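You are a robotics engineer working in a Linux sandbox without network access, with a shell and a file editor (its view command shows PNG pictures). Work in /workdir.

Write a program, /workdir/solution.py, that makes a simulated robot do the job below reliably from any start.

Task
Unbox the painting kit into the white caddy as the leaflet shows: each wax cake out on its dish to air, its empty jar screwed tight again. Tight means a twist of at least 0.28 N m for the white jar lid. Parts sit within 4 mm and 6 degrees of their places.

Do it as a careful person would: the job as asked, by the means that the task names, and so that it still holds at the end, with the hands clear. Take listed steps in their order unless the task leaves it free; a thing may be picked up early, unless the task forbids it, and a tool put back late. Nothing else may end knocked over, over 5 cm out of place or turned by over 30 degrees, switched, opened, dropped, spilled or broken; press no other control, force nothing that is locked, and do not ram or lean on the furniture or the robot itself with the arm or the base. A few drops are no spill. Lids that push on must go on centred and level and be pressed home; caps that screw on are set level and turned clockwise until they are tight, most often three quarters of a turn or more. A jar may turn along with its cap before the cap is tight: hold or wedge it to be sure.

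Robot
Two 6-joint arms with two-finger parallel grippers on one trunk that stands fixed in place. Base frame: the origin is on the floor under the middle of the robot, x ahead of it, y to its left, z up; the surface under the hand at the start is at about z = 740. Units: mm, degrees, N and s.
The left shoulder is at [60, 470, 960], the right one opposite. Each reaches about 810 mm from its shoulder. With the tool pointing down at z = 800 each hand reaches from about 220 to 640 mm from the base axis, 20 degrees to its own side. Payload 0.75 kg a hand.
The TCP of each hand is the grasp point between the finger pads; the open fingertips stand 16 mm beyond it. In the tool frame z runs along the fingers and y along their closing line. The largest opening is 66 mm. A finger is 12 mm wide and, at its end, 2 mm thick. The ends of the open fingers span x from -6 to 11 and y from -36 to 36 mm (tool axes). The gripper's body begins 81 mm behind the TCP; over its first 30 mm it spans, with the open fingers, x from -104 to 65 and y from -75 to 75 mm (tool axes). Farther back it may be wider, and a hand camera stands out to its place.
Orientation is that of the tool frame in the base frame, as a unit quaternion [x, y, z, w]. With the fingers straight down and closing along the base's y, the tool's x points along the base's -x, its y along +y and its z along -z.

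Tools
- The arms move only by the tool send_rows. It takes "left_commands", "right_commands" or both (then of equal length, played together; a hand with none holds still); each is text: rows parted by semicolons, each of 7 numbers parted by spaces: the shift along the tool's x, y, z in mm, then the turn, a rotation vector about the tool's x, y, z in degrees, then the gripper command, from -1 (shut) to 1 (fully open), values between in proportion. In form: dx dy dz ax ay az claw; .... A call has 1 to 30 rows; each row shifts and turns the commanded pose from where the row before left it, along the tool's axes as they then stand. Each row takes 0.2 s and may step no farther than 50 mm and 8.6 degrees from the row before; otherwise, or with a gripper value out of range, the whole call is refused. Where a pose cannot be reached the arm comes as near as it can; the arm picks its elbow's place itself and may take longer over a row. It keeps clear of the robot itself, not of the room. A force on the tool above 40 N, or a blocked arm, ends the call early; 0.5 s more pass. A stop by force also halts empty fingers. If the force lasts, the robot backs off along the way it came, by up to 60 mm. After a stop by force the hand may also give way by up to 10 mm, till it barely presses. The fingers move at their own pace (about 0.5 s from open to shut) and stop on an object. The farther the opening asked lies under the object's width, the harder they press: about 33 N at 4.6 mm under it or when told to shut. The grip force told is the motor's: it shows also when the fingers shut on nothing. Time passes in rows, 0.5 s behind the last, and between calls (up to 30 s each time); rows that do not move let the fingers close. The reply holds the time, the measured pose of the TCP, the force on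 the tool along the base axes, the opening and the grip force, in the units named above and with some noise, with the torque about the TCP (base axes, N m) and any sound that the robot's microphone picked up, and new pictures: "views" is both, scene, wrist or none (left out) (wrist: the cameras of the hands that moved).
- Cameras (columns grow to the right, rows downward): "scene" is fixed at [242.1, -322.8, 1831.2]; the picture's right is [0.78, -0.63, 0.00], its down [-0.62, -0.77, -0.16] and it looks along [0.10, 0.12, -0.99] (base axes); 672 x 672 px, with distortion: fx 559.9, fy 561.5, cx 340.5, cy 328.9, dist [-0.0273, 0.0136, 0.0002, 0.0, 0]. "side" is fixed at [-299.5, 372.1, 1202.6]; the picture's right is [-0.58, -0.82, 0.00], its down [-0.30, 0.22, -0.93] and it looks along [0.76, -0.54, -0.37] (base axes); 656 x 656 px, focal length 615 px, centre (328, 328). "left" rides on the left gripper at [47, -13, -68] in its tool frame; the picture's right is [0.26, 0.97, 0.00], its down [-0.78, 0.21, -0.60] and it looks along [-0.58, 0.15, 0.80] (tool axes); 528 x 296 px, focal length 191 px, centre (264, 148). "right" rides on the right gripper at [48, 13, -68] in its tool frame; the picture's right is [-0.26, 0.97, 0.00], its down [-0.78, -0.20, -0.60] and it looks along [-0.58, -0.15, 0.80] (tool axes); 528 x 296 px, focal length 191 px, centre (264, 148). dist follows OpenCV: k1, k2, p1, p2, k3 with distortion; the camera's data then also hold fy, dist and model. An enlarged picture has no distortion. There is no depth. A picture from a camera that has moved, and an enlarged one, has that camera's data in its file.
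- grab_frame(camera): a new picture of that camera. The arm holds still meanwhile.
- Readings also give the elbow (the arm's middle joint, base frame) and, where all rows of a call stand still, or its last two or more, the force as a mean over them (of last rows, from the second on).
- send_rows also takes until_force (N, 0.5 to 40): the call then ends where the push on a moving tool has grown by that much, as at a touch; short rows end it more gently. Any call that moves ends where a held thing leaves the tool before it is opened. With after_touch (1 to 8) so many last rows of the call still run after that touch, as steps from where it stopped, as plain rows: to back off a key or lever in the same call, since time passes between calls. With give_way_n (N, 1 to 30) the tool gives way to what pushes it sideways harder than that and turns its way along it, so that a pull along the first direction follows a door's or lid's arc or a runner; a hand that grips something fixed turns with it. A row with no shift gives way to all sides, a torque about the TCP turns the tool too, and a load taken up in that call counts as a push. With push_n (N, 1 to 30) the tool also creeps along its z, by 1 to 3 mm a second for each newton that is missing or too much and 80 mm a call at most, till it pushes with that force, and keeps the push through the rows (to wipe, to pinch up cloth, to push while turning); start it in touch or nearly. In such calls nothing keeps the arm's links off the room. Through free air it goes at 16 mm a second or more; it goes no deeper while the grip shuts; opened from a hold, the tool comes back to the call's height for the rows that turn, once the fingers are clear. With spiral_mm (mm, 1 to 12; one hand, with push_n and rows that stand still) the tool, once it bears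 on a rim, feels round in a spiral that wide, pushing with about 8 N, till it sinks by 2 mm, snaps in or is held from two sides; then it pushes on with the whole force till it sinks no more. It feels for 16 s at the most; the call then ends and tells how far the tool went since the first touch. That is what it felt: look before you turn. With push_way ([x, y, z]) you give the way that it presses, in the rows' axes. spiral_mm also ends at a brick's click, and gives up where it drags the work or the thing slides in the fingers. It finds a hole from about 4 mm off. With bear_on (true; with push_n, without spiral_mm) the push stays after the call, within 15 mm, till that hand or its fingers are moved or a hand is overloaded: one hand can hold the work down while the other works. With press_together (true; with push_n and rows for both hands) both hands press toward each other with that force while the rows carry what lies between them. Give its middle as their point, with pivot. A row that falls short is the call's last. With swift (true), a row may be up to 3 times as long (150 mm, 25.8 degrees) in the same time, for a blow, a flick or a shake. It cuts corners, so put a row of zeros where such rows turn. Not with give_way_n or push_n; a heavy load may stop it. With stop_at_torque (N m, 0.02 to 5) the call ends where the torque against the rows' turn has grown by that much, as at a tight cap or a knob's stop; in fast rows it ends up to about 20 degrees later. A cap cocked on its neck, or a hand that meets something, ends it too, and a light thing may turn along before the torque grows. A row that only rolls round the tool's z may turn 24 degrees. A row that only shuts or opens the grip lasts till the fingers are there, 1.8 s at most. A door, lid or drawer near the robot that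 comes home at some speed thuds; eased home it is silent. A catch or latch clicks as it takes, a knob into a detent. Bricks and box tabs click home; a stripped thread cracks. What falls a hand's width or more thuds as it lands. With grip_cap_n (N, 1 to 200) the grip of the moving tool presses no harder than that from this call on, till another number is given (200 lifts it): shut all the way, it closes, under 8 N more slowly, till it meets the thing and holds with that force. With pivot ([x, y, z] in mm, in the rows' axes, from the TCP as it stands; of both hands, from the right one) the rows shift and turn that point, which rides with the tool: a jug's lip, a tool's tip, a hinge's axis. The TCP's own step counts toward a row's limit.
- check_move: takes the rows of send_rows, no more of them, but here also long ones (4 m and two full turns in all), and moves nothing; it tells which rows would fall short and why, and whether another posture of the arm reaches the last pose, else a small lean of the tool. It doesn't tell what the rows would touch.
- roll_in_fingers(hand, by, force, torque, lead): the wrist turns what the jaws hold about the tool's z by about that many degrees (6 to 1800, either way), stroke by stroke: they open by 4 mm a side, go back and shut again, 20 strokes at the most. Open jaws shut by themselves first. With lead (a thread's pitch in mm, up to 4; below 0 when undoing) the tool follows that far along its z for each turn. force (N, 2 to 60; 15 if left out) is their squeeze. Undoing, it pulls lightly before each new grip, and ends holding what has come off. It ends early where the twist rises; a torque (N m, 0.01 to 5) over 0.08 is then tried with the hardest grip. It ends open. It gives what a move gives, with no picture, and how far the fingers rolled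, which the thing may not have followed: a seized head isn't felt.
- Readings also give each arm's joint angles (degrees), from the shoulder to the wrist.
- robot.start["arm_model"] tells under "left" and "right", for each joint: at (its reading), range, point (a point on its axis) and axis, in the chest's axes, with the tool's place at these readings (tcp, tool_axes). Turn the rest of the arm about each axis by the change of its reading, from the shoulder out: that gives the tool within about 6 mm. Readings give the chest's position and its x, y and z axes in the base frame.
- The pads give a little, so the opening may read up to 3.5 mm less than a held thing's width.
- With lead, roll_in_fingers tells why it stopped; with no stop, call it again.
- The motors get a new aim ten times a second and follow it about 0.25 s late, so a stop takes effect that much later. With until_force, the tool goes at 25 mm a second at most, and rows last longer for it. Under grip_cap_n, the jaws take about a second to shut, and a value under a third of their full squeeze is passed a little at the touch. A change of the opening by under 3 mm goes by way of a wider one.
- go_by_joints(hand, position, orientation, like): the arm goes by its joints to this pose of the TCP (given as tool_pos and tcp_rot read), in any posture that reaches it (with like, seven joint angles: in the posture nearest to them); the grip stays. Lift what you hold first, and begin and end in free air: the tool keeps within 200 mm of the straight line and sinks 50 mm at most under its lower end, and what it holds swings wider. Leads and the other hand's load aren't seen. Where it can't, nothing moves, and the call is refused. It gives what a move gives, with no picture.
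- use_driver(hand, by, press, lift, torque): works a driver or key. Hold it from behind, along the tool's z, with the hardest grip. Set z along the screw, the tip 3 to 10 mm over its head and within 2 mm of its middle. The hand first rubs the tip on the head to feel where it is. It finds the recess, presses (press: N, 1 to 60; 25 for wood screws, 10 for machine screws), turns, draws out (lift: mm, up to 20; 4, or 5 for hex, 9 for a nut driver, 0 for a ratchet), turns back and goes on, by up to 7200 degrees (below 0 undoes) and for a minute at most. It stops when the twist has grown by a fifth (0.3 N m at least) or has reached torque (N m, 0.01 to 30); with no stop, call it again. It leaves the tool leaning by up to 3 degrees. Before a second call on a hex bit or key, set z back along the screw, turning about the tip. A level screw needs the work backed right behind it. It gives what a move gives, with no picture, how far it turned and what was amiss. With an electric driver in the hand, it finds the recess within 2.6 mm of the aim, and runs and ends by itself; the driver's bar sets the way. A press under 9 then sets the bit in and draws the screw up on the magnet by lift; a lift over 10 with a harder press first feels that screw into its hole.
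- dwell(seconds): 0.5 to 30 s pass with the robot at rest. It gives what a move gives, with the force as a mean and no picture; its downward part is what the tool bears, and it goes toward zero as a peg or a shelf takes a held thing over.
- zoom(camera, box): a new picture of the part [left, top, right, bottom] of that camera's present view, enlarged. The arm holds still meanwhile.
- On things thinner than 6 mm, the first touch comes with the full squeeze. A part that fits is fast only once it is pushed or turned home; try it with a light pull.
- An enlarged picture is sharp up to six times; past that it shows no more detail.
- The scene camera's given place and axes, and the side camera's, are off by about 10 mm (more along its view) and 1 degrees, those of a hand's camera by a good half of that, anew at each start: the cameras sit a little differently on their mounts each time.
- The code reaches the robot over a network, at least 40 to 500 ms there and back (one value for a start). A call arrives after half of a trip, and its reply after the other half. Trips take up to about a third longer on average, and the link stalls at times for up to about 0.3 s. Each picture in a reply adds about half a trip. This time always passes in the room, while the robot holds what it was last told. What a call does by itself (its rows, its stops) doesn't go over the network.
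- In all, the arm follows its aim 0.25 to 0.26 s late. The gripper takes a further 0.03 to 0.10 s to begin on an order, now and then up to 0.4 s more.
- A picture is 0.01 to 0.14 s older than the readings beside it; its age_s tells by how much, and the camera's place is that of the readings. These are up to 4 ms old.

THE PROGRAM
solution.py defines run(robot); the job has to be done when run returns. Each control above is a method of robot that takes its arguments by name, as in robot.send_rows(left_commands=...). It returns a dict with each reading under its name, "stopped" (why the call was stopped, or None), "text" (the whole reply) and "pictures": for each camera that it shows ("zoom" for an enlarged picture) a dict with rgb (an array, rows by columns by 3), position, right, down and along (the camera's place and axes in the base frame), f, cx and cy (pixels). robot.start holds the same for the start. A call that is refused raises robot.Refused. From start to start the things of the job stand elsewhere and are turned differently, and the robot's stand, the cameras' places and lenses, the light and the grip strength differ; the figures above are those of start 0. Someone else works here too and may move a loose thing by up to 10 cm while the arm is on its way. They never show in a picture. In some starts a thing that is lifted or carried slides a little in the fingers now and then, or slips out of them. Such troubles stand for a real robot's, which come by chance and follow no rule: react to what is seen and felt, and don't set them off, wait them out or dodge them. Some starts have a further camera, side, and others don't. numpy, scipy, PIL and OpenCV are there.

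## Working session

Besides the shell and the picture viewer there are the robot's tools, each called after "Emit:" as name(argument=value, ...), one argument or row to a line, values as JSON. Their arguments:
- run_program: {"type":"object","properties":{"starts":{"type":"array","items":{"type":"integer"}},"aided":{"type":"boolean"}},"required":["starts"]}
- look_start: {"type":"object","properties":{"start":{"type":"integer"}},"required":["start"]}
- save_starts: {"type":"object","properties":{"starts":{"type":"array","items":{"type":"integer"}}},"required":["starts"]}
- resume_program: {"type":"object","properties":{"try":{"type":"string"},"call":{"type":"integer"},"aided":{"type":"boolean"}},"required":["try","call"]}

Start 0 reads:
time: 0.0
left_tool_pos: [275.1, 87.6, 1073.4]
left_tcp_rot: [0.002, 1.0, 0.007, -0.003]
left_ft_force: [0.6, 0.6, -0.1]
left_ft_torque: [0.03, 0.02, 0.01]
left_gripper_width: 66.0
left_grip_force: 0.0
left_joint angles: [60.6, 17.1, 0.0, 64.5, 0.1, 99.3, 60.4]
left_elbow: [131.0, 344.0, 1229.1]
right_tool_pos: [360.5, -210.2, 1037.9]
right_tcp_rot: [-0.004, 1.0, -0.005, -0.006]
right_ft_force: [-1.0, 0.0, -0.2]
right_ft_torque: [0.03, -0.02, 0.02]
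right_gripper_width: 66.0
right_grip_force: 0.0
right_joint angles: [40.8, 8.0, 0.0, 84.2, 0.1, 88.7, 40.4]
right_elbow: [136.1, -403.9, 1248.9]
chest position: [0.0, 0.1, 959.9]
chest axes: [[1.0, 0.0004, 0.0], [-0.0004, 1.0, 0.0], [0.0, 0.0, 1.0]]
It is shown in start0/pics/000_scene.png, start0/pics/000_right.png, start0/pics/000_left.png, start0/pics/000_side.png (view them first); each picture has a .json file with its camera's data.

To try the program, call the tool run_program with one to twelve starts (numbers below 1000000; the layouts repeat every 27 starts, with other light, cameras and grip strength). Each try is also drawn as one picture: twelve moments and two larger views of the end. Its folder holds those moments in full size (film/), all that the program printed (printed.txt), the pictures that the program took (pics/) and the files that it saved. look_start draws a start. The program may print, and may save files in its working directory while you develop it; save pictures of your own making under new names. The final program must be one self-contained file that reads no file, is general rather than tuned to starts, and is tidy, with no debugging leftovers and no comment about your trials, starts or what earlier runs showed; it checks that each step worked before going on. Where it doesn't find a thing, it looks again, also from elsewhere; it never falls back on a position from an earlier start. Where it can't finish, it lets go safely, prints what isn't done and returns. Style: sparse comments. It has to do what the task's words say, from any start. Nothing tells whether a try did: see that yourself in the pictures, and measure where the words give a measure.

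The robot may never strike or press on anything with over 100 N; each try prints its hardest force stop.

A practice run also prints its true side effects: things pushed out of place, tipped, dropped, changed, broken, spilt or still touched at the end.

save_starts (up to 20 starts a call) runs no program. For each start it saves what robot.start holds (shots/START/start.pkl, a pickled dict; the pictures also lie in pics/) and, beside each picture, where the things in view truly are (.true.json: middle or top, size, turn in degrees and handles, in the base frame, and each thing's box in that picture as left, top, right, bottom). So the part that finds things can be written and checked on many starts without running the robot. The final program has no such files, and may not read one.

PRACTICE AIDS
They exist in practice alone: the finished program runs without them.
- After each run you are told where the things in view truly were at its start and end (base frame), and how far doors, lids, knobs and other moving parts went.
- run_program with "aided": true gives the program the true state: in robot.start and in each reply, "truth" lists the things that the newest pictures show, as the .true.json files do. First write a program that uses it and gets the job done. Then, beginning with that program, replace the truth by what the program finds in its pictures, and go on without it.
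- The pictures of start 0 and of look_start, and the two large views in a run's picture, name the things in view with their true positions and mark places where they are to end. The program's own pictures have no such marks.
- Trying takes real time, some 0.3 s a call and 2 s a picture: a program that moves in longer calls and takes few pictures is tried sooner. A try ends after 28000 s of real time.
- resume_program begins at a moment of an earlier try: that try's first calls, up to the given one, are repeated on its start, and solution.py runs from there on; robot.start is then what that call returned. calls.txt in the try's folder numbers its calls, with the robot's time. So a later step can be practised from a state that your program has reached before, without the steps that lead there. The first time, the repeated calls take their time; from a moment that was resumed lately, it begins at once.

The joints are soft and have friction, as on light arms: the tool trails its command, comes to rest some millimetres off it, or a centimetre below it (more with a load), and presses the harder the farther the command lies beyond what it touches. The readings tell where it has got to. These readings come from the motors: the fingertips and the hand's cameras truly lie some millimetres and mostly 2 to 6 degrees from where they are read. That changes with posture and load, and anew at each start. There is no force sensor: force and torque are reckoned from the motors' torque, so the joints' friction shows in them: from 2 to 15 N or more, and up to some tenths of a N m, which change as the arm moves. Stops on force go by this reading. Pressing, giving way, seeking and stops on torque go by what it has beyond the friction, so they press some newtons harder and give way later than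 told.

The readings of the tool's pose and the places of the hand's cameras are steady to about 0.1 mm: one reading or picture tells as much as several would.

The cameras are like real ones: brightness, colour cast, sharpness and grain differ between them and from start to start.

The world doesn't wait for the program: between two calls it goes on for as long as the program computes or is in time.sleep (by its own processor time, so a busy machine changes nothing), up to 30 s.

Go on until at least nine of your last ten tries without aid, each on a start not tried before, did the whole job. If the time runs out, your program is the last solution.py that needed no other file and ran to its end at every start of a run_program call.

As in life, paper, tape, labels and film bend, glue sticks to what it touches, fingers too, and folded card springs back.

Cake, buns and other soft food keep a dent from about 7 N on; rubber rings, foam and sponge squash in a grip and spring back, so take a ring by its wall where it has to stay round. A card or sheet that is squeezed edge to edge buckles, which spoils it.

```bash
cd /workdir; ls -laR . | head -50; cat start0/pics/*.json; nproc; free -g; python3 -c "import cv2, scipy, numpy; print(cv2.__version__, scipy.__version__, numpy.__version__)"
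```

```text
.:
total 16
drwxr-xr-x  4 agent agent 4096 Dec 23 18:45 .
drwxr-xr-x 22 root  root  4096 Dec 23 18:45 ..
drwxr-xr-x  2 agent agent 4096 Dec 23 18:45 pics
drwxr-xr-x  3 agent agent 4096 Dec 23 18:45 start0

./pics:
total 8
drwxr-xr-x 2 agent agent 4096 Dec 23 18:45 .
drwxr-xr-x 4 agent agent 4096 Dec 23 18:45 ..

./start0:
total 12
drwxr-xr-x 3 agent agent 4096 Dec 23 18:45 .
drwxr-xr-x 4 agent agent 4096 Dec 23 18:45 ..
drwxr-xr-x 2 agent agent 4096 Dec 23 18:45 pics

./start0/pics:
total 1700
drwxr-xr-x 2 agent agent   4096 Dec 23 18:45 .
drwxr-xr-x 3 agent agent   4096 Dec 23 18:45 ..
-rw-r--r-- 1 agent agent    193 Jan  1  1970 000_left.json
-rw-r--r-- 1 agent agent 271918 Jan  1  1970 000_left.png
-rw-r--r-- 1 agent agent    198 Jan  1  1970 000_right.json
-rw-r--r-- 1 agent agent 248882 Jan  1  1970 000_right.png
-rw-r--r-- 1 agent agent    272 Jan  1  1970 000_scene.json
-rw-r--r-- 1 agent agent 640387 Jan  1  1970 000_scene.png
-rw-r--r-- 1 agent agent    196 Jan  1  1970 000_side.json
-rw-r--r-- 1 agent agent 545750 Jan  1  1970 000_side.png
{"position": [228.8, 73.7, 1141.3], "right": [-0.254, 0.9671, 0.0143], "down": [0.7797, 0.196, 0.5947], "along": [0.5723, 0.1622, -0.8039], "f": 190.9, "cx": 264.0, "cy": 148.0, "age_s": 0.051}{"position": [313.6, -196.8, 1106.6], "right": [0.2472, 0.9689, -0.0115], "down": [0.7835, -0.1929, 0.5908], "along": [0.5701, -0.155, -0.8067], "f": 190.9, "cx": 264.0, "cy": 148.0, "age_s": 0.022}{"position": [242.1, -322.8, 1831.2], "right": [0.7751, -0.6318, 0.0], "down": [-0.6238, -0.7653, -0.1585], "along": [0.1002, 0.1229, -0.9874], "f": 559.9, "cx": 340.5, "cy": 328.9, "fy": 561.5, "dist": [-0.0273, 0.0136, 0.0002, 0.0, 0], "model": "radial", "age_s": 0.047}{"position": [-299.5, 372.1, 1202.6], "right": [-0.5778, -0.8162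, 0.0], "down": [-0.3049, 0.2158, -0.9276], "along": [0.7571, -0.536, -0.3735], "f": 615.0, "cx": 328.0, "cy": 328.0, "age_s": 0.06}2
               total        used        free      shared  buff/cache   available
Mem:               3           0           3           0           0           3
Swap:              0           0           0
4.12.0 1.16.1 2.3.5
```

View /workdir/start0/pics/000_scene.png

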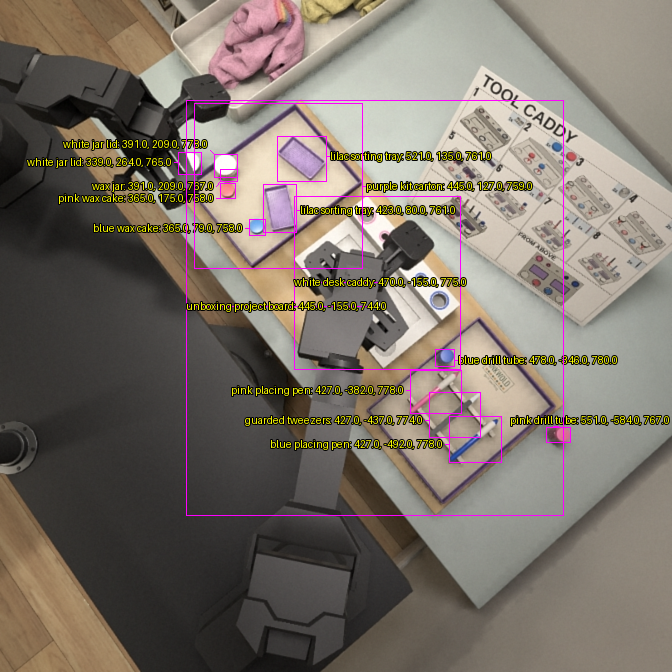

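View /workdir/start0/pics/000_right.png

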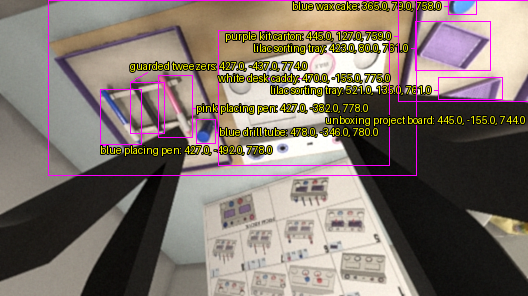

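View /workdir/start0/pics/000_left.png

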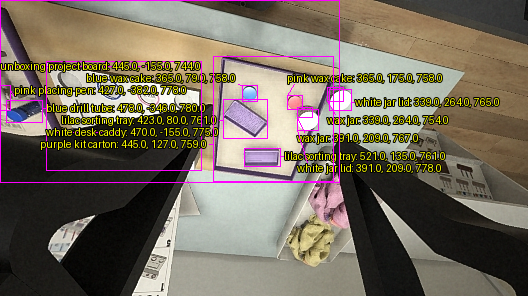

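View /workdir/start0/pics/000_side.png

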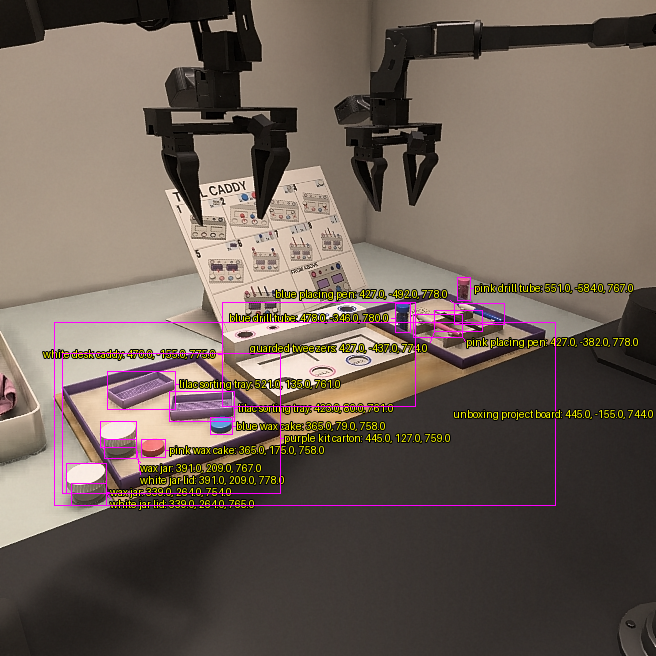

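Emit:
save_starts(
  starts=[0,1,2,3,4,5,6,7,8,9,10,11,12,13,14,15,16,17,18,19],
)

```text
shots/0: start.pkl, pics/000_scene.true.json, pics/000_right.true.json, pics/000_left.true.json, pics/000_side.true.json
shots/1: start.pkl, pics/000_scene.true.json, pics/000_right.true.json, pics/000_left.true.json, pics/000_side.true.json
shots/2: start.pkl, pics/000_scene.true.json, pics/000_right.true.json, pics/000_left.true.json, pics/000_side.true.json
shots/3: start.pkl, pics/000_scene.true.json, pics/000_right.true.json, pics/000_left.true.json, pics/000_side.true.json
shots/4: start.pkl, pics/000_scene.true.json, pics/000_right.true.json, pics/000_left.true.json, pics/000_side.true.json
shots/5: start.pkl, pics/000_scene.true.json, pics/000_right.true.json, pics/000_left.true.json, pics/000_side.true.json
shots/6: start.pkl, pics/000_scene.true.json, pics/000_right.true.json, pics/000_left.true.json, pics/000_side.true.json
shots/7: start.pkl, pics/000_scene.true.json, pics/000_right.true.json, pics/000_left.true.json, pics/000_side.true.json
shots/8: start.pkl, pics/000_scene.true.json, pics/000_right.true.json, pics/000_left.true.json, pics/000_side.true.json
shots/9: start.pkl, pics/000_scene.true.json, pics/000_right.true.json, pics/000_left.true.json, pics/000_side.true.json
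shots/10: start.pkl, pics/000_scene.true.json, pics/000_right.true.json, pics/000_left.true.json, pics/000_side.true.json
shots/11: start.pkl, pics/000_scene.true.json, pics/000_right.true.json, pics/000_left.true.json, pics/000_side.true.json
shots/12: start.pkl, pics/000_scene.true.json, pics/000_right.true.json, pics/000_left.true.json, pics/000_side.true.json
shots/13: start.pkl, pics/000_scene.true.json, pics/000_right.true.json, pics/000_left.true.json, pics/000_side.true.json
shots/14: start.pkl, pics/000_scene.true.json, pics/000_right.true.json, pics/000_left.true.json, pics/000_side.true.json
shots/15: start.pkl, pics/000_scene.true.json, pics/000_right.true.json, pics/000_left.true.json, pics/000_side.true.json
shots/16: start.pkl, pics/000_scene.true.json, pics/000_right.true.json, pics/000_left.true.json, pics/000_side.true.json
shots/17: start.pkl, pics/000_scene.true.json, pics/000_right.true.json, pics/000_left.true.json, pics/000_side.true.json
shots/18: start.pkl, pics/000_scene.true.json, pics/000_right.true.json, pics/000_left.true.json, pics/000_side.true.json
shots/19: start.pkl, pics/000_scene.true.json, pics/000_right.true.json, pics/000_left.true.json, pics/000_side.true.json
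```

Emit:
save_starts(
  starts=[20,21,22,23,24,25,26],
)

```text
shots/20: start.pkl, pics/000_scene.true.json, pics/000_right.true.json, pics/000_left.true.json, pics/000_side.true.json
shots/21: start.pkl, pics/000_scene.true.json, pics/000_right.true.json, pics/000_left.true.json, pics/000_side.true.json
shots/22: start.pkl, pics/000_scene.true.json, pics/000_right.true.json, pics/000_left.true.json, pics/000_side.true.json
shots/23: start.pkl, pics/000_scene.true.json, pics/000_right.true.json, pics/000_left.true.json, pics/000_side.true.json
shots/24: start.pkl, pics/000_scene.true.json, pics/000_right.true.json, pics/000_left.true.json, pics/000_side.true.json
shots/25: start.pkl, pics/000_scene.true.json, pics/000_right.true.json, pics/000_left.true.json, pics/000_side.true.json
shots/26: start.pkl, pics/000_scene.true.json, pics/000_right.true.json, pics/000_left.true.json, pics/000_side.true.json
```

```bash
cd /workdir; ls shots/0 shots/0/pics; cat shots/0/pics/000_scene.true.json; python3 -c "
import pickle
d=pickle.load(open('shots/0/start.pkl','rb'))
for k,v in d.items():
    if k=='pictures':
        for c,p in v.items(): print(c,{a:(b if a!='rgb' else b.shape) for a,b in p.items()})
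    else: print(k,repr(v))
"
```

```text
shots/0:
pics
start.pkl

shots/0/pics:
000_left.json
000_left.png
000_left.true.json
000_right.json
000_right.png
000_right.true.json
000_scene.json
000_scene.png
000_scene.true.json
000_side.json
000_side.png
000_side.true.json
{"time_s": 0.0, "things": [{"name": "wax jar", "centre": [391.0, 209.0, 767.0], "size": [38.0, 38.0, 28.0], "yaw": -45.0, "tilt": 0, "foot_top_z": [753.0, 781.0], "box": [220, 169, 237, 181]}, {"name": "pink wax cake", "centre": [365.0, 175.0, 758.0], "size": [29.0, 29.0, 10.0], "yaw": -90.0, "tilt": 0, "foot_top_z": [753.0, 763.0], "box": [220, 183, 235, 198]}, {"name": "lilac sorting tray", "centre": [423.0, 80.0, 761.0], "size": [88.0, 48.0, 16.0], "yaw": -116.0, "tilt": 0, "foot_top_z": [753.0, 769.0], "box": [263, 184, 296, 232]}, {"name": "pink placing pen", "centre": [427.0, -382.0, 778.0], "size": [13.0, 13.0, 120.0], "yaw": 90.0, "tilt": 90, "foot_top_z": [771.0, 785.0], "box": [410, 370, 461, 413]}, {"name": "pink drill tube", "centre": [551.0, -584.0, 767.0], "size": [25.0, 25.0, 54.0], "yaw": 128.0, "tilt": 0, "foot_top_z": [740.0, 794.0], "box": [546, 427, 570, 442]}, {"name": "wax jar", "centre": [339.0, 264.0, 754.0], "size": [38.0, 38.0, 28.0], "yaw": -142.0, "tilt": 0, "foot_top_z": [740.0, 768.0]}, {"name": "blue wax cake", "centre": [365.0, 79.0, 758.0], "size": [29.0, 29.0, 10.0], "yaw": -90.0, "tilt": 0, "foot_top_z": [753.0, 763.0], "box": [249, 219, 265, 235]}, {"name": "lilac sorting tray", "centre": [521.0, 135.0, 761.0], "size": [88.0, 48.0, 16.0], "yaw": -79.0, "tilt": 0, "foot_top_z": [753.0, 769.0], "box": [277, 136, 326, 181]}, {"name": "blue placing pen", "centre": [427.0, -492.0, 778.0], "size": [13.0, 13.0, 120.0], "yaw": 90.0, "tilt": 90, "foot_top_z": [771.0, 785.0], "box":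 [449, 416, 501, 462]}, {"name": "blue drill tube", "centre": [478.0, -346.0, 780.0], "size": [25.0, 25.0, 54.0], "yaw": 7.0, "tilt": 0, "foot_top_z": [753.0, 807.0], "box": [435, 349, 454, 366]}, {"name": "guarded tweezers", "centre": [427.0, -437.0, 774.0], "size": [10.0, 5.0, 120.0], "yaw": 90.0, "tilt": 90, "foot_top_z": [771.0, 777.0], "box": [429, 392, 480, 437]}, {"name": "white jar lid", "centre": [391.0, 209.0, 778.0], "size": [43.0, 43.0, 12.0], "yaw": -45.0, "tilt": 0, "foot_top_z": [772.0, 784.0], "box": [214, 154, 237, 177]}, {"name": "white jar lid", "centre": [339.0, 264.0, 765.0], "size": [43.0, 43.0, 12.0], "yaw": -142.0, "tilt": 0, "foot_top_z": [759.0, 771.0], "box": [178, 152, 201, 174]}, {"name": "white desk caddy", "centre": [470.0, -155.0, 775.0], "size": [270.0, 180.0, 52.0], "yaw": -90.0, "tilt": 0, "foot_top_z": [749.0, 801.0], "box": [294, 196, 460, 369]}, {"name": "unboxing project board", "centre": [445.0, -155.0, 744.0], "size": [800.0, 320.0, 9.0], "yaw": -90.0, "tilt": 0, "foot_top_z": [740.0, 749.0], "box": [186, 100, 563, 515]}, {"name": "purple kit carton", "centre": [445.0, 127.0, 759.0], "size": [216.0, 276.0, 20.0], "yaw": -90.0, "tilt": 0, "foot_top_z": [749.0, 769.0], "box": [194, 103, 362, 268]}]}stopped None
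text 'time: 0.0\nleft_tool_pos: [275.1, 87.6, 1073.4]\nleft_tcp_rot: [0.002, 1.0, 0.007, -0.003]\nleft_ft_force: [0.6, 0.6, -0.1]\nleft_ft_torque: [0.03, 0.02, 0.01]\nleft_gripper_width: 66.0\nleft_grip_force: 0.0\nleft_joint angles: [60.6, 17.1, 0.0, 64.5, 0.1, 99.3, 60.4]\nleft_elbow: [131.0, 344.0, 1229.1]\nright_tool_pos: [360.5, -210.2, 1037.9]\nright_tcp_rot: [-0.004, 1.0, -0.005, -0.006]\nright_ft_force: [-1.0, 0.0, -0.2]\nright_ft_torque: [0.03, -0.02, 0.02]\nright_gripper_width: 66.0\nright_grip_force: 0.0\nright_joint angles: [40.8, 8.0, 0.0, 84.2, 0.1, 88.7, 40.4]\nright_elbow: [136.1, -403.9, 1248.9]\nchest position: [0.0, 0.1, 959.9]\nchest axes: [[1.0, 0.0004, 0.0], [-0.0004, 1.0, 0.0], [0.0, 0.0, 1.0]]'
time 0.0
left_tool_pos [275.1, 87.6, 1073.4]
left_tcp_rot [0.002, 1.0, 0.007, -0.003]
left_ft_force [0.6, 0.6, -0.1]
left_ft_torque [0.03, 0.02, 0.01]
left_gripper_width 66.0
left_grip_force 0.0
left_joint angles [60.6, 17.1, 0.0, 64.5, 0.1, 99.3, 60.4]
left_elbow [131.0, 344.0, 1229.1]
right_tool_pos [360.5, -210.2, 1037.9]
right_tcp_rot [-0.004, 1.0, -0.005, -0.006]
right_ft_force [-1.0, 0.0, -0.2]
right_ft_torque [0.03, -0.02, 0.02]
right_gripper_width 66.0
right_grip_force 0.0
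right_joint angles [40.8, 8.0, 0.0, 84.2, 0.1, 88.7, 40.4]
right_elbow [136.1, -403.9, 1248.9]
chest position [0.0, 0.1, 959.9]
chest axes [[1.0, 0.0004, 0.0], [-0.0004, 1.0, 0.0], [0.0, 0.0, 1.0]]
scene {'position': array([ 242.1, -322.8, 1831.2]), 'right': array([ 0.7751, -0.6318,  0.    ]), 'down': array([-0.6238, -0.7653, -0.1585]), 'along': array([ 0.1002,  0.1229, -0.9874]), 'f': 559.9, 'cx': 340.5, 'cy': 328.9, 'fy': 561.5, 'dist': array([-0.0273,  0.0136,  0.0002,  0.    ,  0.    ]), 'model': 'radial', 'age_s': 0.047, 'rgb': (672, 672, 3)}
right {'position': array([ 313.6, -196.8, 1106.6]), 'right': array([ 0.2472,  0.9689, -0.0115]), 'down': array([ 0.7835, -0.1929,  0.5908]), 'along': array([ 0.5701, -0.155 , -0.8067]), 'f': 190.9, 'cx': 264.0, 'cy': 148.0, 'age_s': 0.022, 'rgb': (296, 528, 3)}
left {'position': array([ 228.8,   73.7, 1141.3]), 'right': array([-0.254 ,  0.9671,  0.0143]), 'down': array([0.7797, 0.196 , 0.5947]), 'along': array([ 0.5723,  0.1622, -0.8039]), 'f': 190.9, 'cx': 264.0, 'cy': 148.0, 'age_s': 0.051, 'rgb': (296, 528, 3)}
side {'position': array([-299.5,  372.1, 1202.6]), 'right': array([-0.5778, -0.8162,  0.    ]), 'down': array([-0.3049,  0.2158, -0.9276]), 'along': array([ 0.7571, -0.536 , -0.3735]), 'f': 615.0, 'cx': 328.0, 'cy': 328.0, 'age_s': 0.06, 'rgb': (656, 656, 3)}
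arm_model {'left': {'at': [60.62, 17.1, 0.0, 64.46, 0.06, 99.33, 60.37], 'range': [[-175.0, 175.0], [-104.0, 70.0], [0.0, 0.0], [2.0, 178.0], [-175.0, 175.0], [-105.0, 126.0], [-175.0, 175.0]], 'point': [[60.0, 470.0, -48.0], [60.0, 470.0, 0.0], [60.0, 470.0, 0.0], [131.2, 343.5, 269.2], [228.3, 171.1, 298.6], [276.8, 84.9, 313.2], [275.9, 86.3, 208.5]], 'axis': [[0.0, 0.0, -1.0], [0.8714, 0.4906, 0.0], [0.0, 0.0, 0.0], [0.8714, 0.4906, 0.0], [-0.4853, 0.8619, -0.1467], [0.8714, 0.4905, -0.001], [0.0086, -0.0132, 0.9999]], 'slides': [False, False, False, False, False, False, False], 'tcp': [275.2, 87.6, 113.5], 'tool_axes': [[-1.0, 0.0036, 0.0078], [0.0037, 0.9999, 0.0131], [-0.0078, 0.0132, -0.9999]]}, 'right': {'at': [40.83, 7.95, 0.0, 84.21, 0.07, 88.72, 40.36], 'range': [[-175.0, 175.0], [-104.0, 70.0], [0.0, 0.0], [2.0, 178.0], [-175.0, 175.0], [-105.0, 126.0], [-175.0, 175.0]], 'point': [[60.0, -470.0, -48.0], [60.0, -470.0, 0.0], [60.0, -470.0, 0.0], [136.0, -404.3, 288.9], [287.3, -273.6, 281.3], [362.9, -208.3, 277.5], [361.6, -209.3, 172.8]], 'axis': [[0.0, 0.0, 1.0], [-0.6538, 0.7567, 0.0], [0.0, 0.0, 0.0], [-0.6538, 0.7567, 0.0], [0.7562, 0.6533, -0.0377], [-0.6537, 0.7567, 0.0012], [-0.0124, -0.0092, -0.9999]], 'slides': [False, False, False, False, False, False, False], 'tcp': [360.5, -210.1, 77.8], 'tool_axes': [[-0.9999, -0.0073, 0.0117], [-0.0074, 0.9999, -0.0091], [-0.0116, -0.0092, -0.9999]]}}
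```

```bash
cd /workdir; mkdir -p tmp; python3 -c "
import pickle, numpy as np, cv2, json
from PIL import Image
ims=[]
for s in range(27):
    d=pickle.load(open(f'shots/{s}/start.pkl','rb'))
    im=d['pictures']['scene']['rgb'].copy()
    cv2.putText(im,str(s),(10,40),0,1.2,(255,255,0),2)
    ims.append(im)
    print(s,list(d['pictures']),d['left_tool_pos'],d['right_tool_pos'],d['pictures']['scene']['position'],d['pictures']['scene']['f'], d['chest position'])
for k in range(3):
    rows=[np.hstack(ims[k*9+r*3:k*9+r*3+3]) for r in range(3)]
    Image.fromarray(np.vstack(rows)).save(f'tmp/m{k}.png')
"
```

```text
0 ['scene', 'right', 'left', 'side'] [275.1, 87.6, 1073.4] [360.5, -210.2, 1037.9] [ 242.1 -322.8 1831.2] 559.9 [0.0, 0.1, 959.9]
1 ['scene', 'right', 'left', 'side'] [328.1, 130.1, 1037.7] [325.0, -136.8, 1028.1] [-152.6   71.  2141.9] 838.1 [-0.0, 0.1, 960.1]
2 ['scene', 'right', 'left', 'side'] [398.1, 122.5, 970.1] [377.7, -176.6, 992.5] [ 149.1  210.9 1711.7] 548.8 [0.0, 0.0, 960.1]
3 ['scene', 'right', 'left', 'side'] [331.1, 122.4, 1048.9] [359.6, -212.2, 1040.4] [ 227.4 -389.6 1754.9] 669.7 [-0.1, 0.1, 960.1]
4 ['scene', 'right', 'left', 'side'] [340.9, 89.5, 994.2] [369.5, -265.3, 1041.6] [ 733.7   34.1 1741.4] 605.8 [0.0, -0.0, 959.7]
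5 ['scene', 'right', 'left', 'side'] [328.7, 128.8, 1035.7] [322.1, -144.0, 1010.3] [ 360.7  117.6 2192.5] 834.1 [-0.1, 0.1, 959.9]
6 ['scene', 'right', 'left', 'side'] [397.8, 122.8, 970.1] [323.7, -140.4, 999.2] [ 105.3 -354.7 2113.8] 802.7 [0.1, -0.1, 960.2]
7 ['scene', 'right', 'left', 'side'] [318.2, 152.9, 1025.8] [315.9, -157.1, 1070.0] [ 608.1  262.8 2220.1] 740.7 [-0.1, 0.1, 959.9]
8 ['scene', 'right', 'left', 'side'] [270.2, 101.3, 1058.5] [378.6, -173.9, 992.4] [ 565.2   19.6 2177.3] 810.4 [0.0, 0.1, 959.8]
9 ['scene', 'right', 'left', 'side'] [326.1, 135.7, 1023.6] [327.6, -129.3, 1039.1] [  60.5 -221.7 2152.4] 800.9 [-0.0, 0.1, 960.0]
10 ['scene', 'right', 'left', 'side'] [330.1, 123.9, 994.4] [431.8, -280.9, 1023.7] [ 402.4  254.9 1844.7] 594.7 [0.1, 0.1, 960.0]
11 ['scene', 'right', 'left', 'side'] [316.1, 158.1, 1026.3] [326.8, -131.1, 1016.9] [ 123.4 -341.  1832.5] 603.2 [-0.3, -0.1, 960.1]
12 ['scene', 'right', 'left', 'side'] [345.3, 69.5, 969.9] [321.5, -146.2, 1058.5] [ 705.5 -309.5 1715.9] 561.5 [0.2, -0.0, 959.9]
13 ['scene', 'right', 'left', 'side'] [283.7, 51.6, 1042.1] [441.4, -305.8, 1011.4] [ 138.3   99.3 2090.4] 830.9 [0.2, -0.1, 960.0]
14 ['scene', 'right', 'left', 'side'] [384.7, 160.5, 970.3] [312.0, -164.1, 1101.0] [-104.8 -187.7 2067.7] 795.5 [-0.1, 0.1, 960.2]
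15 ['scene', 'right', 'left', 'side'] [322.1, 144.5, 1004.2] [355.2, -219.3, 1037.5] [ 463.7 -172.8 1781.4] 580.5 [0.0, 0.1, 960.0]
16 ['scene', 'right', 'left', 'side'] [323.3, 142.5, 1054.1] [392.6, -138.8, 969.9] [ 520.1 -141.3 1844.9] 589.2 [-0.1, -0.1, 960.0]
17 ['scene', 'right', 'left', 'side'] [319.2, 151.8, 1033.3] [279.7, -71.4, 1057.4] [ 147.7 -267.8 1710.2] 627.6 [0.0, 0.1, 960.0]
18 ['scene', 'right', 'left', 'side'] [284.3, 48.3, 1044.6] [380.6, -339.1, 1095.0] [ 636.9 -109.3 1732. ] 717.6 [-0.1, 0.0, 960.0]
19 ['scene', 'right', 'left', 'side'] [381.7, 166.5, 970.7] [327.9, -128.0, 1040.0] [ 107.1 -324.7 2098.1] 827.9 [-0.1, -0.1, 959.9]
20 ['scene', 'right', 'left', 'side'] [342.4, 82.3, 998.4] [323.1, -265.1, 1061.1] [ 139.8   69.6 1773.4] 611.9 [-0.1, -0.2, 960.2]
21 ['scene', 'right', 'left', 'side'] [315.0, 159.4, 1089.0] [331.9, -117.3, 1038.0] [ 566.9  -82.4 1852.1] 645.5 [-0.1, 0.1, 959.9]
22 ['scene', 'right', 'left', 'side'] [340.1, 93.0, 1021.4] [362.4, -207.0, 1008.7] [ 147.  -273.2 1775.6] 615.1 [0.0, -0.1, 959.9]
23 ['scene', 'right', 'left', 'side'] [337.2, 104.2, 1047.8] [351.4, -225.9, 1082.2] [ 650.8   61.4 2207. ] 742.0 [0.1, 0.3, 960.0]
24 ['scene', 'right', 'left', 'side'] [378.0, 176.3, 1001.0] [309.7, -168.8, 1056.9] [ 293.4 -145.8 1760.1] 568.3 [0.1, 0.1, 960.1]
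25 ['scene', 'right', 'left', 'side'] [331.5, 120.6, 1012.0] [385.2, -157.0, 970.3] [ 277.9 -222.8 1787.7] 632.2 [0.1, -0.1, 959.9]
26 ['scene', 'right', 'left', 'side'] [342.5, 82.6, 1002.5] [353.9, -267.6, 1009.6] [ 620.9 -207.1 2129.9] 882.1 [0.0, -0.2, 959.9]
```

View /workdir/tmp/m0.png

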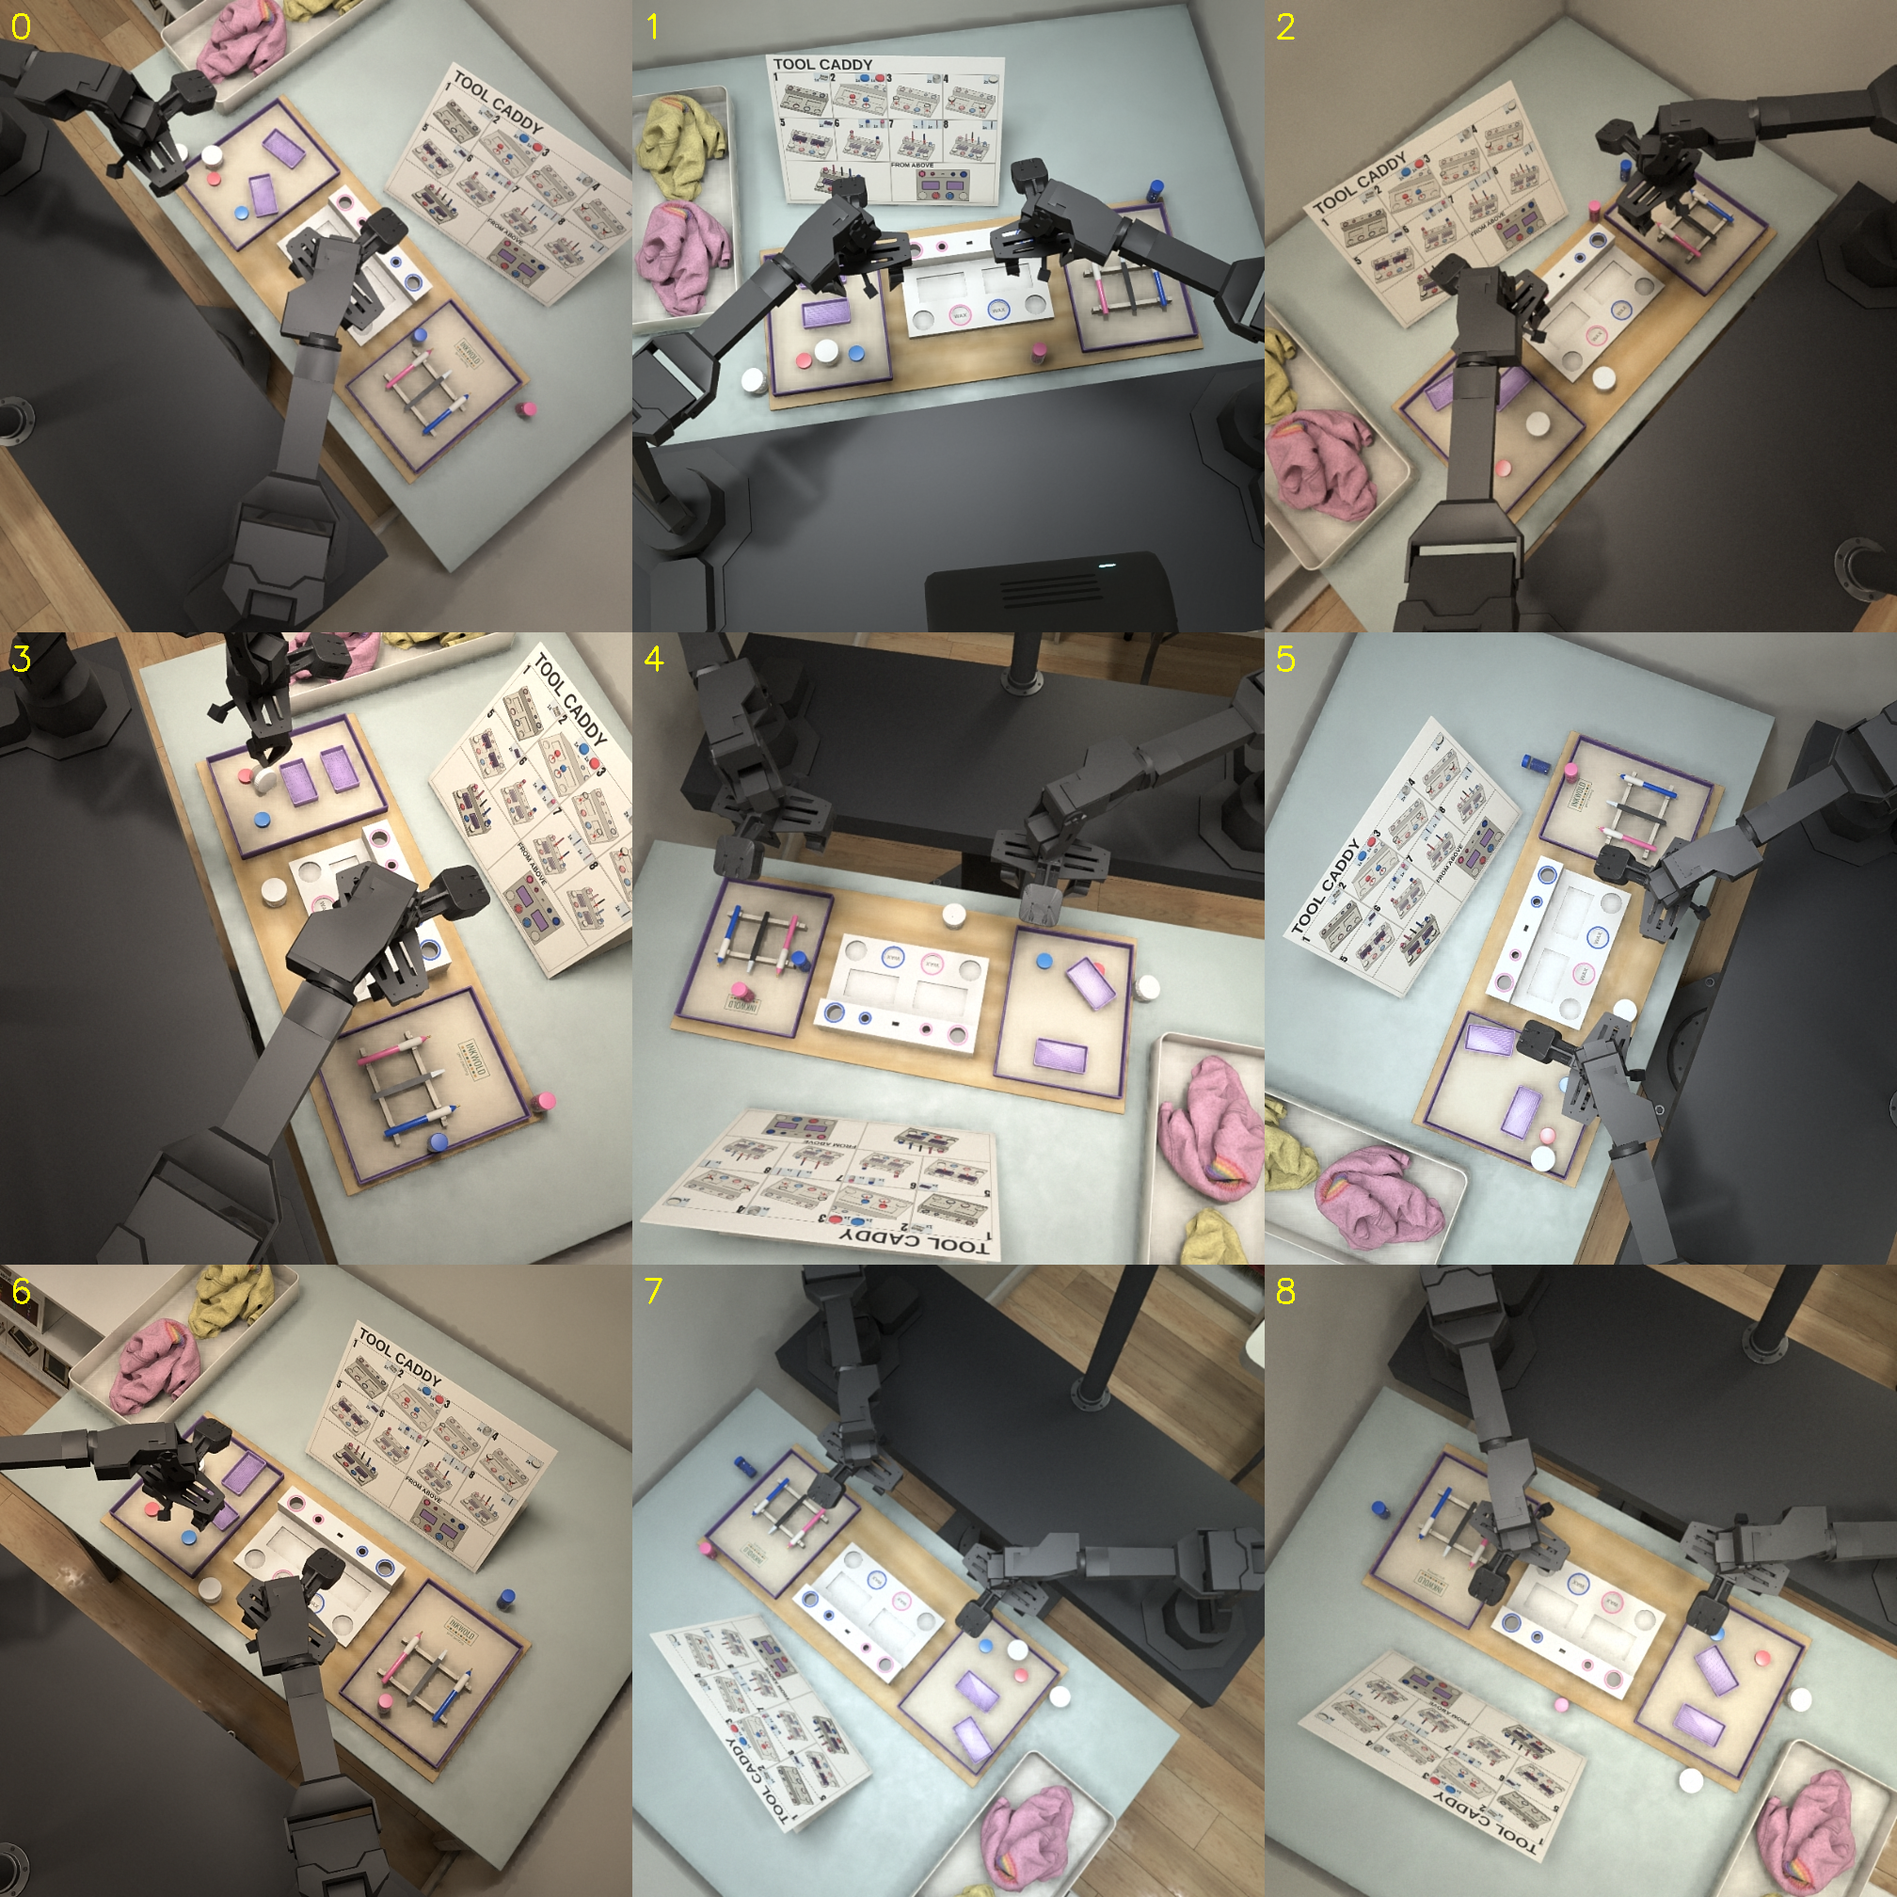

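```bash
cd /workdir; cat > tmp/truth.py <<'E'
import json,glob
def truth(s):
    out=[]
    for c in ['scene','side','left','right']:
        try: t=json.load(open(f'/workdir/shots/{s}/pics/000_{c}.true.json'))['things']
        except FileNotFoundError: continue
        for x in t:
            if not any(o['name']==x['name'] and o['centre']==x['centre'] for o in out): out.append(x)
    return out
if __name__=='__main__':
  import collections
  d=collections.defaultdict(list)
  for s in range(27):
    for x in truth(s): d[x['name']].append((s,[int(v) for v in x['centre']],int(x['yaw']),x['tilt']))
  for k,v in d.items():
    print(k)
    print('  '+'; '.join(f"{s}:{c[0]},{c[1]},{c[2]} y{y}"+(f' T{t}' if t else '') for s,c,y,t in v))
E
python3 tmp/truth.py
```

```text
wax jar
  0:391,209,767 y-45; 0:339,264,754 y-142; 1:289,363,758 y166 T16; 1:320,230,767 y66; 2:321,178,767 y61; 2:291,36,763 y-109; 3:290,34,763 y143; 3:340,254,773 y-126 T82; 4:385,310,759 y-109 T18; 4:312,-47,763 y-47; 5:358,312,767 y38; 5:315,18,763 y150; 6:359,73,763 y-63; 6:533,268,767 y37; 7:347,364,754 y162; 7:332,237,767 y141; 8:574,258,754 y-106; 8:351,364,758 y10 T16; 9:335,183,773 y-135 T82; 9:575,247,758 y-71 T15; 10:357,358,759 y31 T20; 11:309,312,767 y-15; 11:487,309,767 y131; 12:667,142,760 y176 T21; 12:419,189,773 y-176 T83; 13:305,35,763 y51; 13:511,108,767 y110; 14:381,259,767 y-158; 14:304,263,767 y129; 15:308,243,767 y-23; 15:565,1,760 y-139 T23; 16:323,369,754 y159; 16:469,269,767 y115; 17:480,158,767 y-82; 17:334,297,773 y-146 T82; 18:306,-105,763 y57; 18:323,14,763 y-123; 19:282,358,759 y-106 T19; 19:286,-58,763 y121; 20:279,-20,763 y-38; 20:278,-113,763 y75; 21:280,253,767 y-148; 21:364,358,759 y-20 T20; 22:490,94,767 y27; 22:324,315,754 y98; 23:331,366,754 y-128; 23:324,43,763 y84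; 24:360,217,767 y-123; 24:351,142,767 y-105; 25:368,75,763 y-72; 25:589,272,767 y51; 26:335,-17,763 y66; 26:378,163,767 y78
pink wax cake
  0:365,175,758 y-90; 1:315,275,758 y-90; 2:315,275,758 y-90; 3:316,276,758 y-95; 4:367,223,758 y-91; 5:365,275,758 y-90; 6:415,275,758 y-90; 7:365,275,758 y-90; 8:315,275,758 y-90; 9:317,274,758 y-90; 10:315,275,758 y-90; 11:315,275,758 y-90; 12:414,227,758 y-86; 13:365,225,758 y-90; 14:315,225,758 y-90; 15:316,278,758 y-92; 16:315,275,758 y-90; 17:312,272,758 y-86; 18:365,225,762 y-90; 19:315,275,758 y-90; 20:315,275,758 y-90; 21:314,275,758 y-90; 22:365,225,758 y-90; 23:365,275,758 y-90; 24:365,275,758 y-90; 25:415,275,758 y-90; 26:365,225,758 y-90
lilac sorting tray
  0:423,80,761 y-116; 0:521,135,761 y-79; 1:400,227,761 y-90; 1:480,227,761 y-90; 2:415,168,761 y90; 2:492,243,761 y78; 3:401,227,761 y-90; 3:480,227,761 y-90; 4:395,215,768 y-136 T17; 4:530,177,761 y-90; 5:424,254,761 y88; 5:525,155,761 y-168; 6:492,177,761 y-97; 6:585,185,761 y-178; 7:450,227,761 y-90; 7:531,282,761 y73; 8:377,210,761 y58; 8:480,227,761 y-90; 9:369,275,761 y-77; 9:480,227,761 y-90; 10:458,222,761 y-56; 10:574,231,754 y108 T10; 11:409,253,761 y-84; 11:489,219,761 y-95; 12:500,177,761 y-90; 12:580,177,761 y-90; 13:403,209,761 y-109; 13:530,202,761 y-118; 14:399,135,761 y180; 14:480,177,761 y-90; 15:400,227,761 y-90; 15:491,238,761 y77; 16:390,192,761 y103; 16:570,251,754 y-77 T11; 17:400,227,761 y-90; 17:488,242,761 y-80; 18:357,213,761 y80; 18:530,177,761 y-90; 19:407,191,761 y93; 19:480,227,761 y-90; 20:366,171,761 y-94; 20:498,196,761 y95; 21:373,265,761 y179; 21:460,287,761 y-92; 22:359,155,761 y90; 22:505,222,761 y-163; 23:440,256,761 y77; 23:547,250,761 y-100; 24:450,227,761 y-90; 24:526,275,761 y-100; 25:484,255,761 y-87; 25:572,169,761 y-40; 26:450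,177,761 y-90; 26:530,177,761 y-90
pink placing pen
  0:427,-382,778 y90 T90; 1:377,-283,778 y90 T90; 2:377,-283,778 y90 T90; 3:377,-282,778 y90 T90; 4:427,-332,778 y90 T90; 5:427,-283,778 y90 T90; 6:477,-283,778 y90 T90; 7:427,-282,778 y90 T90; 8:377,-283,778 y90 T90; 9:377,-283,778 y90 T90; 10:377,-283,778 y90 T90; 11:377,-283,778 y90 T90; 12:477,-333,778 y90 T90; 13:427,-333,778 y90 T90; 14:377,-332,778 y90 T90; 15:377,-282,778 y90 T90; 16:377,-283,778 y90 T90; 17:377,-283,778 y90 T90; 18:427,-333,778 y90 T90; 19:377,-283,778 y90 T90; 20:377,-282,778 y90 T90; 21:377,-282,778 y90 T90; 22:427,-333,778 y90 T90; 23:427,-282,778 y90 T90; 24:427,-283,778 y90 T90; 25:477,-283,778 y90 T90; 26:427,-333,778 y90 T90
pink drill tube
  0:551,-584,767 y128; 1:261,-146,776 y-9; 2:545,-215,776 y161; 3:553,-431,776 y84; 4:526,-380,780 y55; 5:567,-361,780 y124; 6:388,-307,780 y90; 7:600,-406,776 y84; 8:569,-10,767 y-37; 9:585,-315,767 y41; 10:583,-421,767 y-59; 11:363,-488,767 y170; 12:390,-201,776 y119; 13:481,-299,780 y10; 14:465,-396,780 y-85; 15:570,-333,767 y-174; 16:280,-292,780 y60; 17:312,-250,780 y-3; 18:551,-360,780 y76; 19:287,-389,780 y-87; 20:441,-500,767 y-138; 21:531,-480,767 y159; 22:597,-445,776 y82; 23:593,-143,776 y-19; 24:625,-146,767 y-106; 25:653,-413,776 y157; 26:457,-524,767 y-108
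blue wax cake
  0:365,79,758 y-90; 1:315,179,758 y-90; 2:320,178,762 y-18; 3:315,179,758 y-90; 4:365,129,758 y-90; 5:365,179,758 y-90; 6:415,179,758 y-90; 7:365,179,758 y-90; 8:315,179,758 y-90; 9:307,181,758 y-91; 10:315,179,758 y-90; 11:315,179,758 y-90; 12:415,129,758 y-90; 13:365,129,758 y-90; 14:315,129,758 y-90; 15:315,179,758 y-90; 16:315,179,758 y-90; 17:315,179,758 y-90; 18:365,129,758 y-90; 19:315,179,758 y-90; 20:315,179,758 y-90; 21:315,179,758 y-90; 22:363,129,762 y-89; 23:365,179,758 y-90; 24:365,179,758 y-90; 25:415,179,758 y-90; 26:361,126,758 y-103
blue placing pen
  0:427,-492,778 y90 T90; 1:377,-393,778 y90 T90; 2:377,-393,778 y90 T90; 3:377,-392,778 y90 T90; 4:427,-443,778 y90 T90; 5:427,-393,778 y90 T90; 6:477,-393,778 y90 T90; 7:427,-392,778 y90 T90; 8:377,-393,778 y90 T90; 9:377,-393,778 y90 T90; 10:377,-393,778 y90 T90; 11:377,-393,778 y90 T90; 12:477,-443,778 y90 T90; 13:427,-443,778 y90 T90; 14:377,-442,778 y90 T90; 15:377,-392,778 y90 T90; 16:377,-393,778 y90 T90; 17:377,-393,778 y90 T90; 18:427,-443,778 y90 T90; 19:377,-393,778 y90 T90; 20:377,-392,778 y90 T90; 21:377,-392,778 y90 T90; 22:427,-443,778 y90 T90; 23:427,-392,778 y90 T90; 24:427,-393,778 y90 T90; 25:477,-393,778 y90 T90; 26:427,-443,778 y90 T90
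blue drill tube
  0:478,-346,780 y7; 1:552,-431,776 y-156; 2:569,-342,767 y-141; 3:383,-429,780 y-61; 4:453,-295,780 y-112; 5:640,-363,752 y-91 T90; 6:686,-368,767 y170; 7:406,-495,752 y178 T90; 8:417,-487,767 y46; 9:569,-429,767 y149; 10:290,-420,780 y-85; 11:573,-237,767 y9; 12:388,-397,780 y-176; 13:566,-395,780 y48; 14:278,-363,780 y118; 15:592,-248,752 y91 T90; 16:580,-288,760 y97 T72; 17:543,-104,776 y-126; 18:309,-213,776 y-78; 19:308,-245,780 y-52; 20:586,-266,753 y-85 T90; 21:287,-359,780 y-170; 22:546,-421,780 y135; 23:501,-487,767 y-54; 24:632,-275,752 y90 T90; 25:598,-321,780 y-96; 26:339,-317,780 y-160
guarded tweezers
  0:427,-437,774 y90 T90; 1:377,-337,774 y90 T90; 2:377,-337,774 y90 T90; 3:377,-337,774 y90 T90; 4:427,-387,774 y90 T90; 5:427,-337,774 y90 T90; 6:477,-337,774 y90 T90; 7:427,-337,774 y90 T90; 8:377,-337,774 y90 T90; 9:377,-337,774 y90 T90; 10:377,-337,774 y90 T90; 11:377,-337,774 y90 T90; 12:477,-387,774 y90 T90; 13:427,-387,774 y90 T90; 14:377,-387,774 y90 T90; 15:377,-337,774 y90 T90; 16:377,-337,774 y90 T90; 17:377,-337,774 y90 T90; 18:427,-387,774 y90 T90; 19:377,-337,774 y90 T90; 20:377,-337,774 y90 T90; 21:377,-337,774 y90 T90; 22:427,-387,774 y90 T90; 23:427,-337,774 y90 T90; 24:427,-337,774 y90 T90; 25:477,-337,774 y90 T90; 26:427,-387,774 y90 T90
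white jar lid
  0:391,209,778 y-45; 0:339,264,765 y-142; 1:289,366,769 y166 T16; 1:320,230,778 y66; 2:321,178,778 y61; 2:291,36,774 y-109; 3:290,34,774 y143; 3:344,244,775 y-126 T82; 4:385,313,769 y-109 T18; 4:312,-47,774 y-48; 5:358,312,778 y38; 5:315,18,774 y150; 6:359,73,774 y-63; 6:533,268,778 y37; 7:347,364,765 y162; 7:332,237,778 y141; 8:574,258,765 y-106; 8:351,367,769 y10 T16; 9:346,180,775 y-135 T82; 9:578,247,769 y-71 T15; 10:357,362,770 y31 T20; 10:273,-66,774 y29; 11:309,312,778 y-15; 11:487,309,778 y131; 12:671,142,770 y176 T21; 12:422,178,775 y-176 T83; 13:305,35,774 y51; 13:511,108,778 y110; 14:381,259,778 y-158; 14:304,263,778 y129; 15:308,243,778 y-23; 15:570,1,770 y-139 T23; 16:323,369,765 y158; 16:469,269,778 y115; 17:480,158,778 y-82; 17:344,292,775 y-146 T82; 18:306,-105,774 y57; 18:323,14,774 y-123; 19:282,362,770 y-106 T19; 19:286,-58,774 y121; 20:279,-20,774 y-38; 20:278,-113,774 y75; 21:280,253,778 y-148; 21:364,362,770 y-20 T20; 22:490,94,778 y27; 22:324,315,765 y98; 23:331,366,765 y-128; 23:324,43,774 y84; 24:360,217,778 y-123; 24:351,142,778 y-105; 25:368,75,774 y-72; 25:589,272,778 y51; 26:335,-17,774 y66; 26:378,163,778 y78
white desk caddy
  0:470,-155,775 y-90; 1:420,-55,775 y-90; 2:420,-55,775 y-90; 3:420,-55,775 y-90; 5:470,-55,775 y-90; 6:520,-55,775 y-90; 7:470,-55,775 y-90; 8:420,-55,775 y-90; 9:420,-55,775 y-90; 10:420,-55,775 y-90; 11:420,-55,775 y-90; 12:520,-105,775 y-90; 13:470,-105,775 y-90; 14:420,-105,775 y-90; 15:420,-55,775 y-90; 16:420,-55,775 y-90; 17:420,-55,775 y-90; 19:420,-55,775 y-90; 20:420,-55,775 y-90; 21:420,-55,775 y-90; 22:470,-105,775 y-90; 24:470,-55,775 y-90; 25:520,-55,775 y-90
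unboxing project board
  0:445,-155,744 y-90; 1:395,-55,744 y-90; 2:395,-55,744 y-90; 4:445,-105,744 y-90; 5:445,-55,744 y-90; 6:495,-55,744 y-90; 7:445,-55,744 y-90; 8:395,-55,744 y-90; 9:395,-55,744 y-90; 10:395,-55,744 y-90; 11:395,-55,744 y-90; 12:495,-105,744 y-90; 13:445,-105,744 y-90; 14:395,-105,744 y-90; 16:395,-55,744 y-90; 17:395,-55,744 y-90; 18:445,-105,744 y-90; 19:395,-55,744 y-90; 20:395,-55,744 y-90; 21:395,-55,744 y-90; 22:445,-105,744 y-90; 23:445,-55,744 y-90; 24:445,-55,744 y-90; 25:495,-55,744 y-90; 26:445,-105,744 y-90
purple kit carton
  0:445,127,759 y-90; 1:395,227,759 y-90; 2:395,227,759 y-90; 3:395,227,759 y-90; 4:445,177,759 y-90; 5:445,227,759 y-90; 6:495,227,759 y-90; 7:445,227,759 y-90; 9:395,227,759 y-90; 10:395,227,759 y-90; 11:395,227,759 y-90; 12:495,177,759 y-90; 14:395,177,759 y-90; 15:395,227,759 y-90; 17:395,227,759 y-90; 18:445,177,759 y-90; 19:395,227,759 y-90; 20:395,227,759 y-90; 21:395,227,759 y-90; 22:445,177,759 y-90; 23:445,227,759 y-90; 24:445,227,759 y-90; 26:445,177,759 y-90
upturned carton top
  3:395,-337,763 y-90; 4:445,-387,763 y-90; 8:395,-337,763 y-90; 10:395,-337,763 y-90; 13:445,-387,763 y-90; 15:395,-337,763 y-90; 16:395,-337,763 y-90; 18:445,-387,763 y-90; 23:445,-337,763 y-90; 25:495,-337,763 y-90; 26:445,-387,763 y-90
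```

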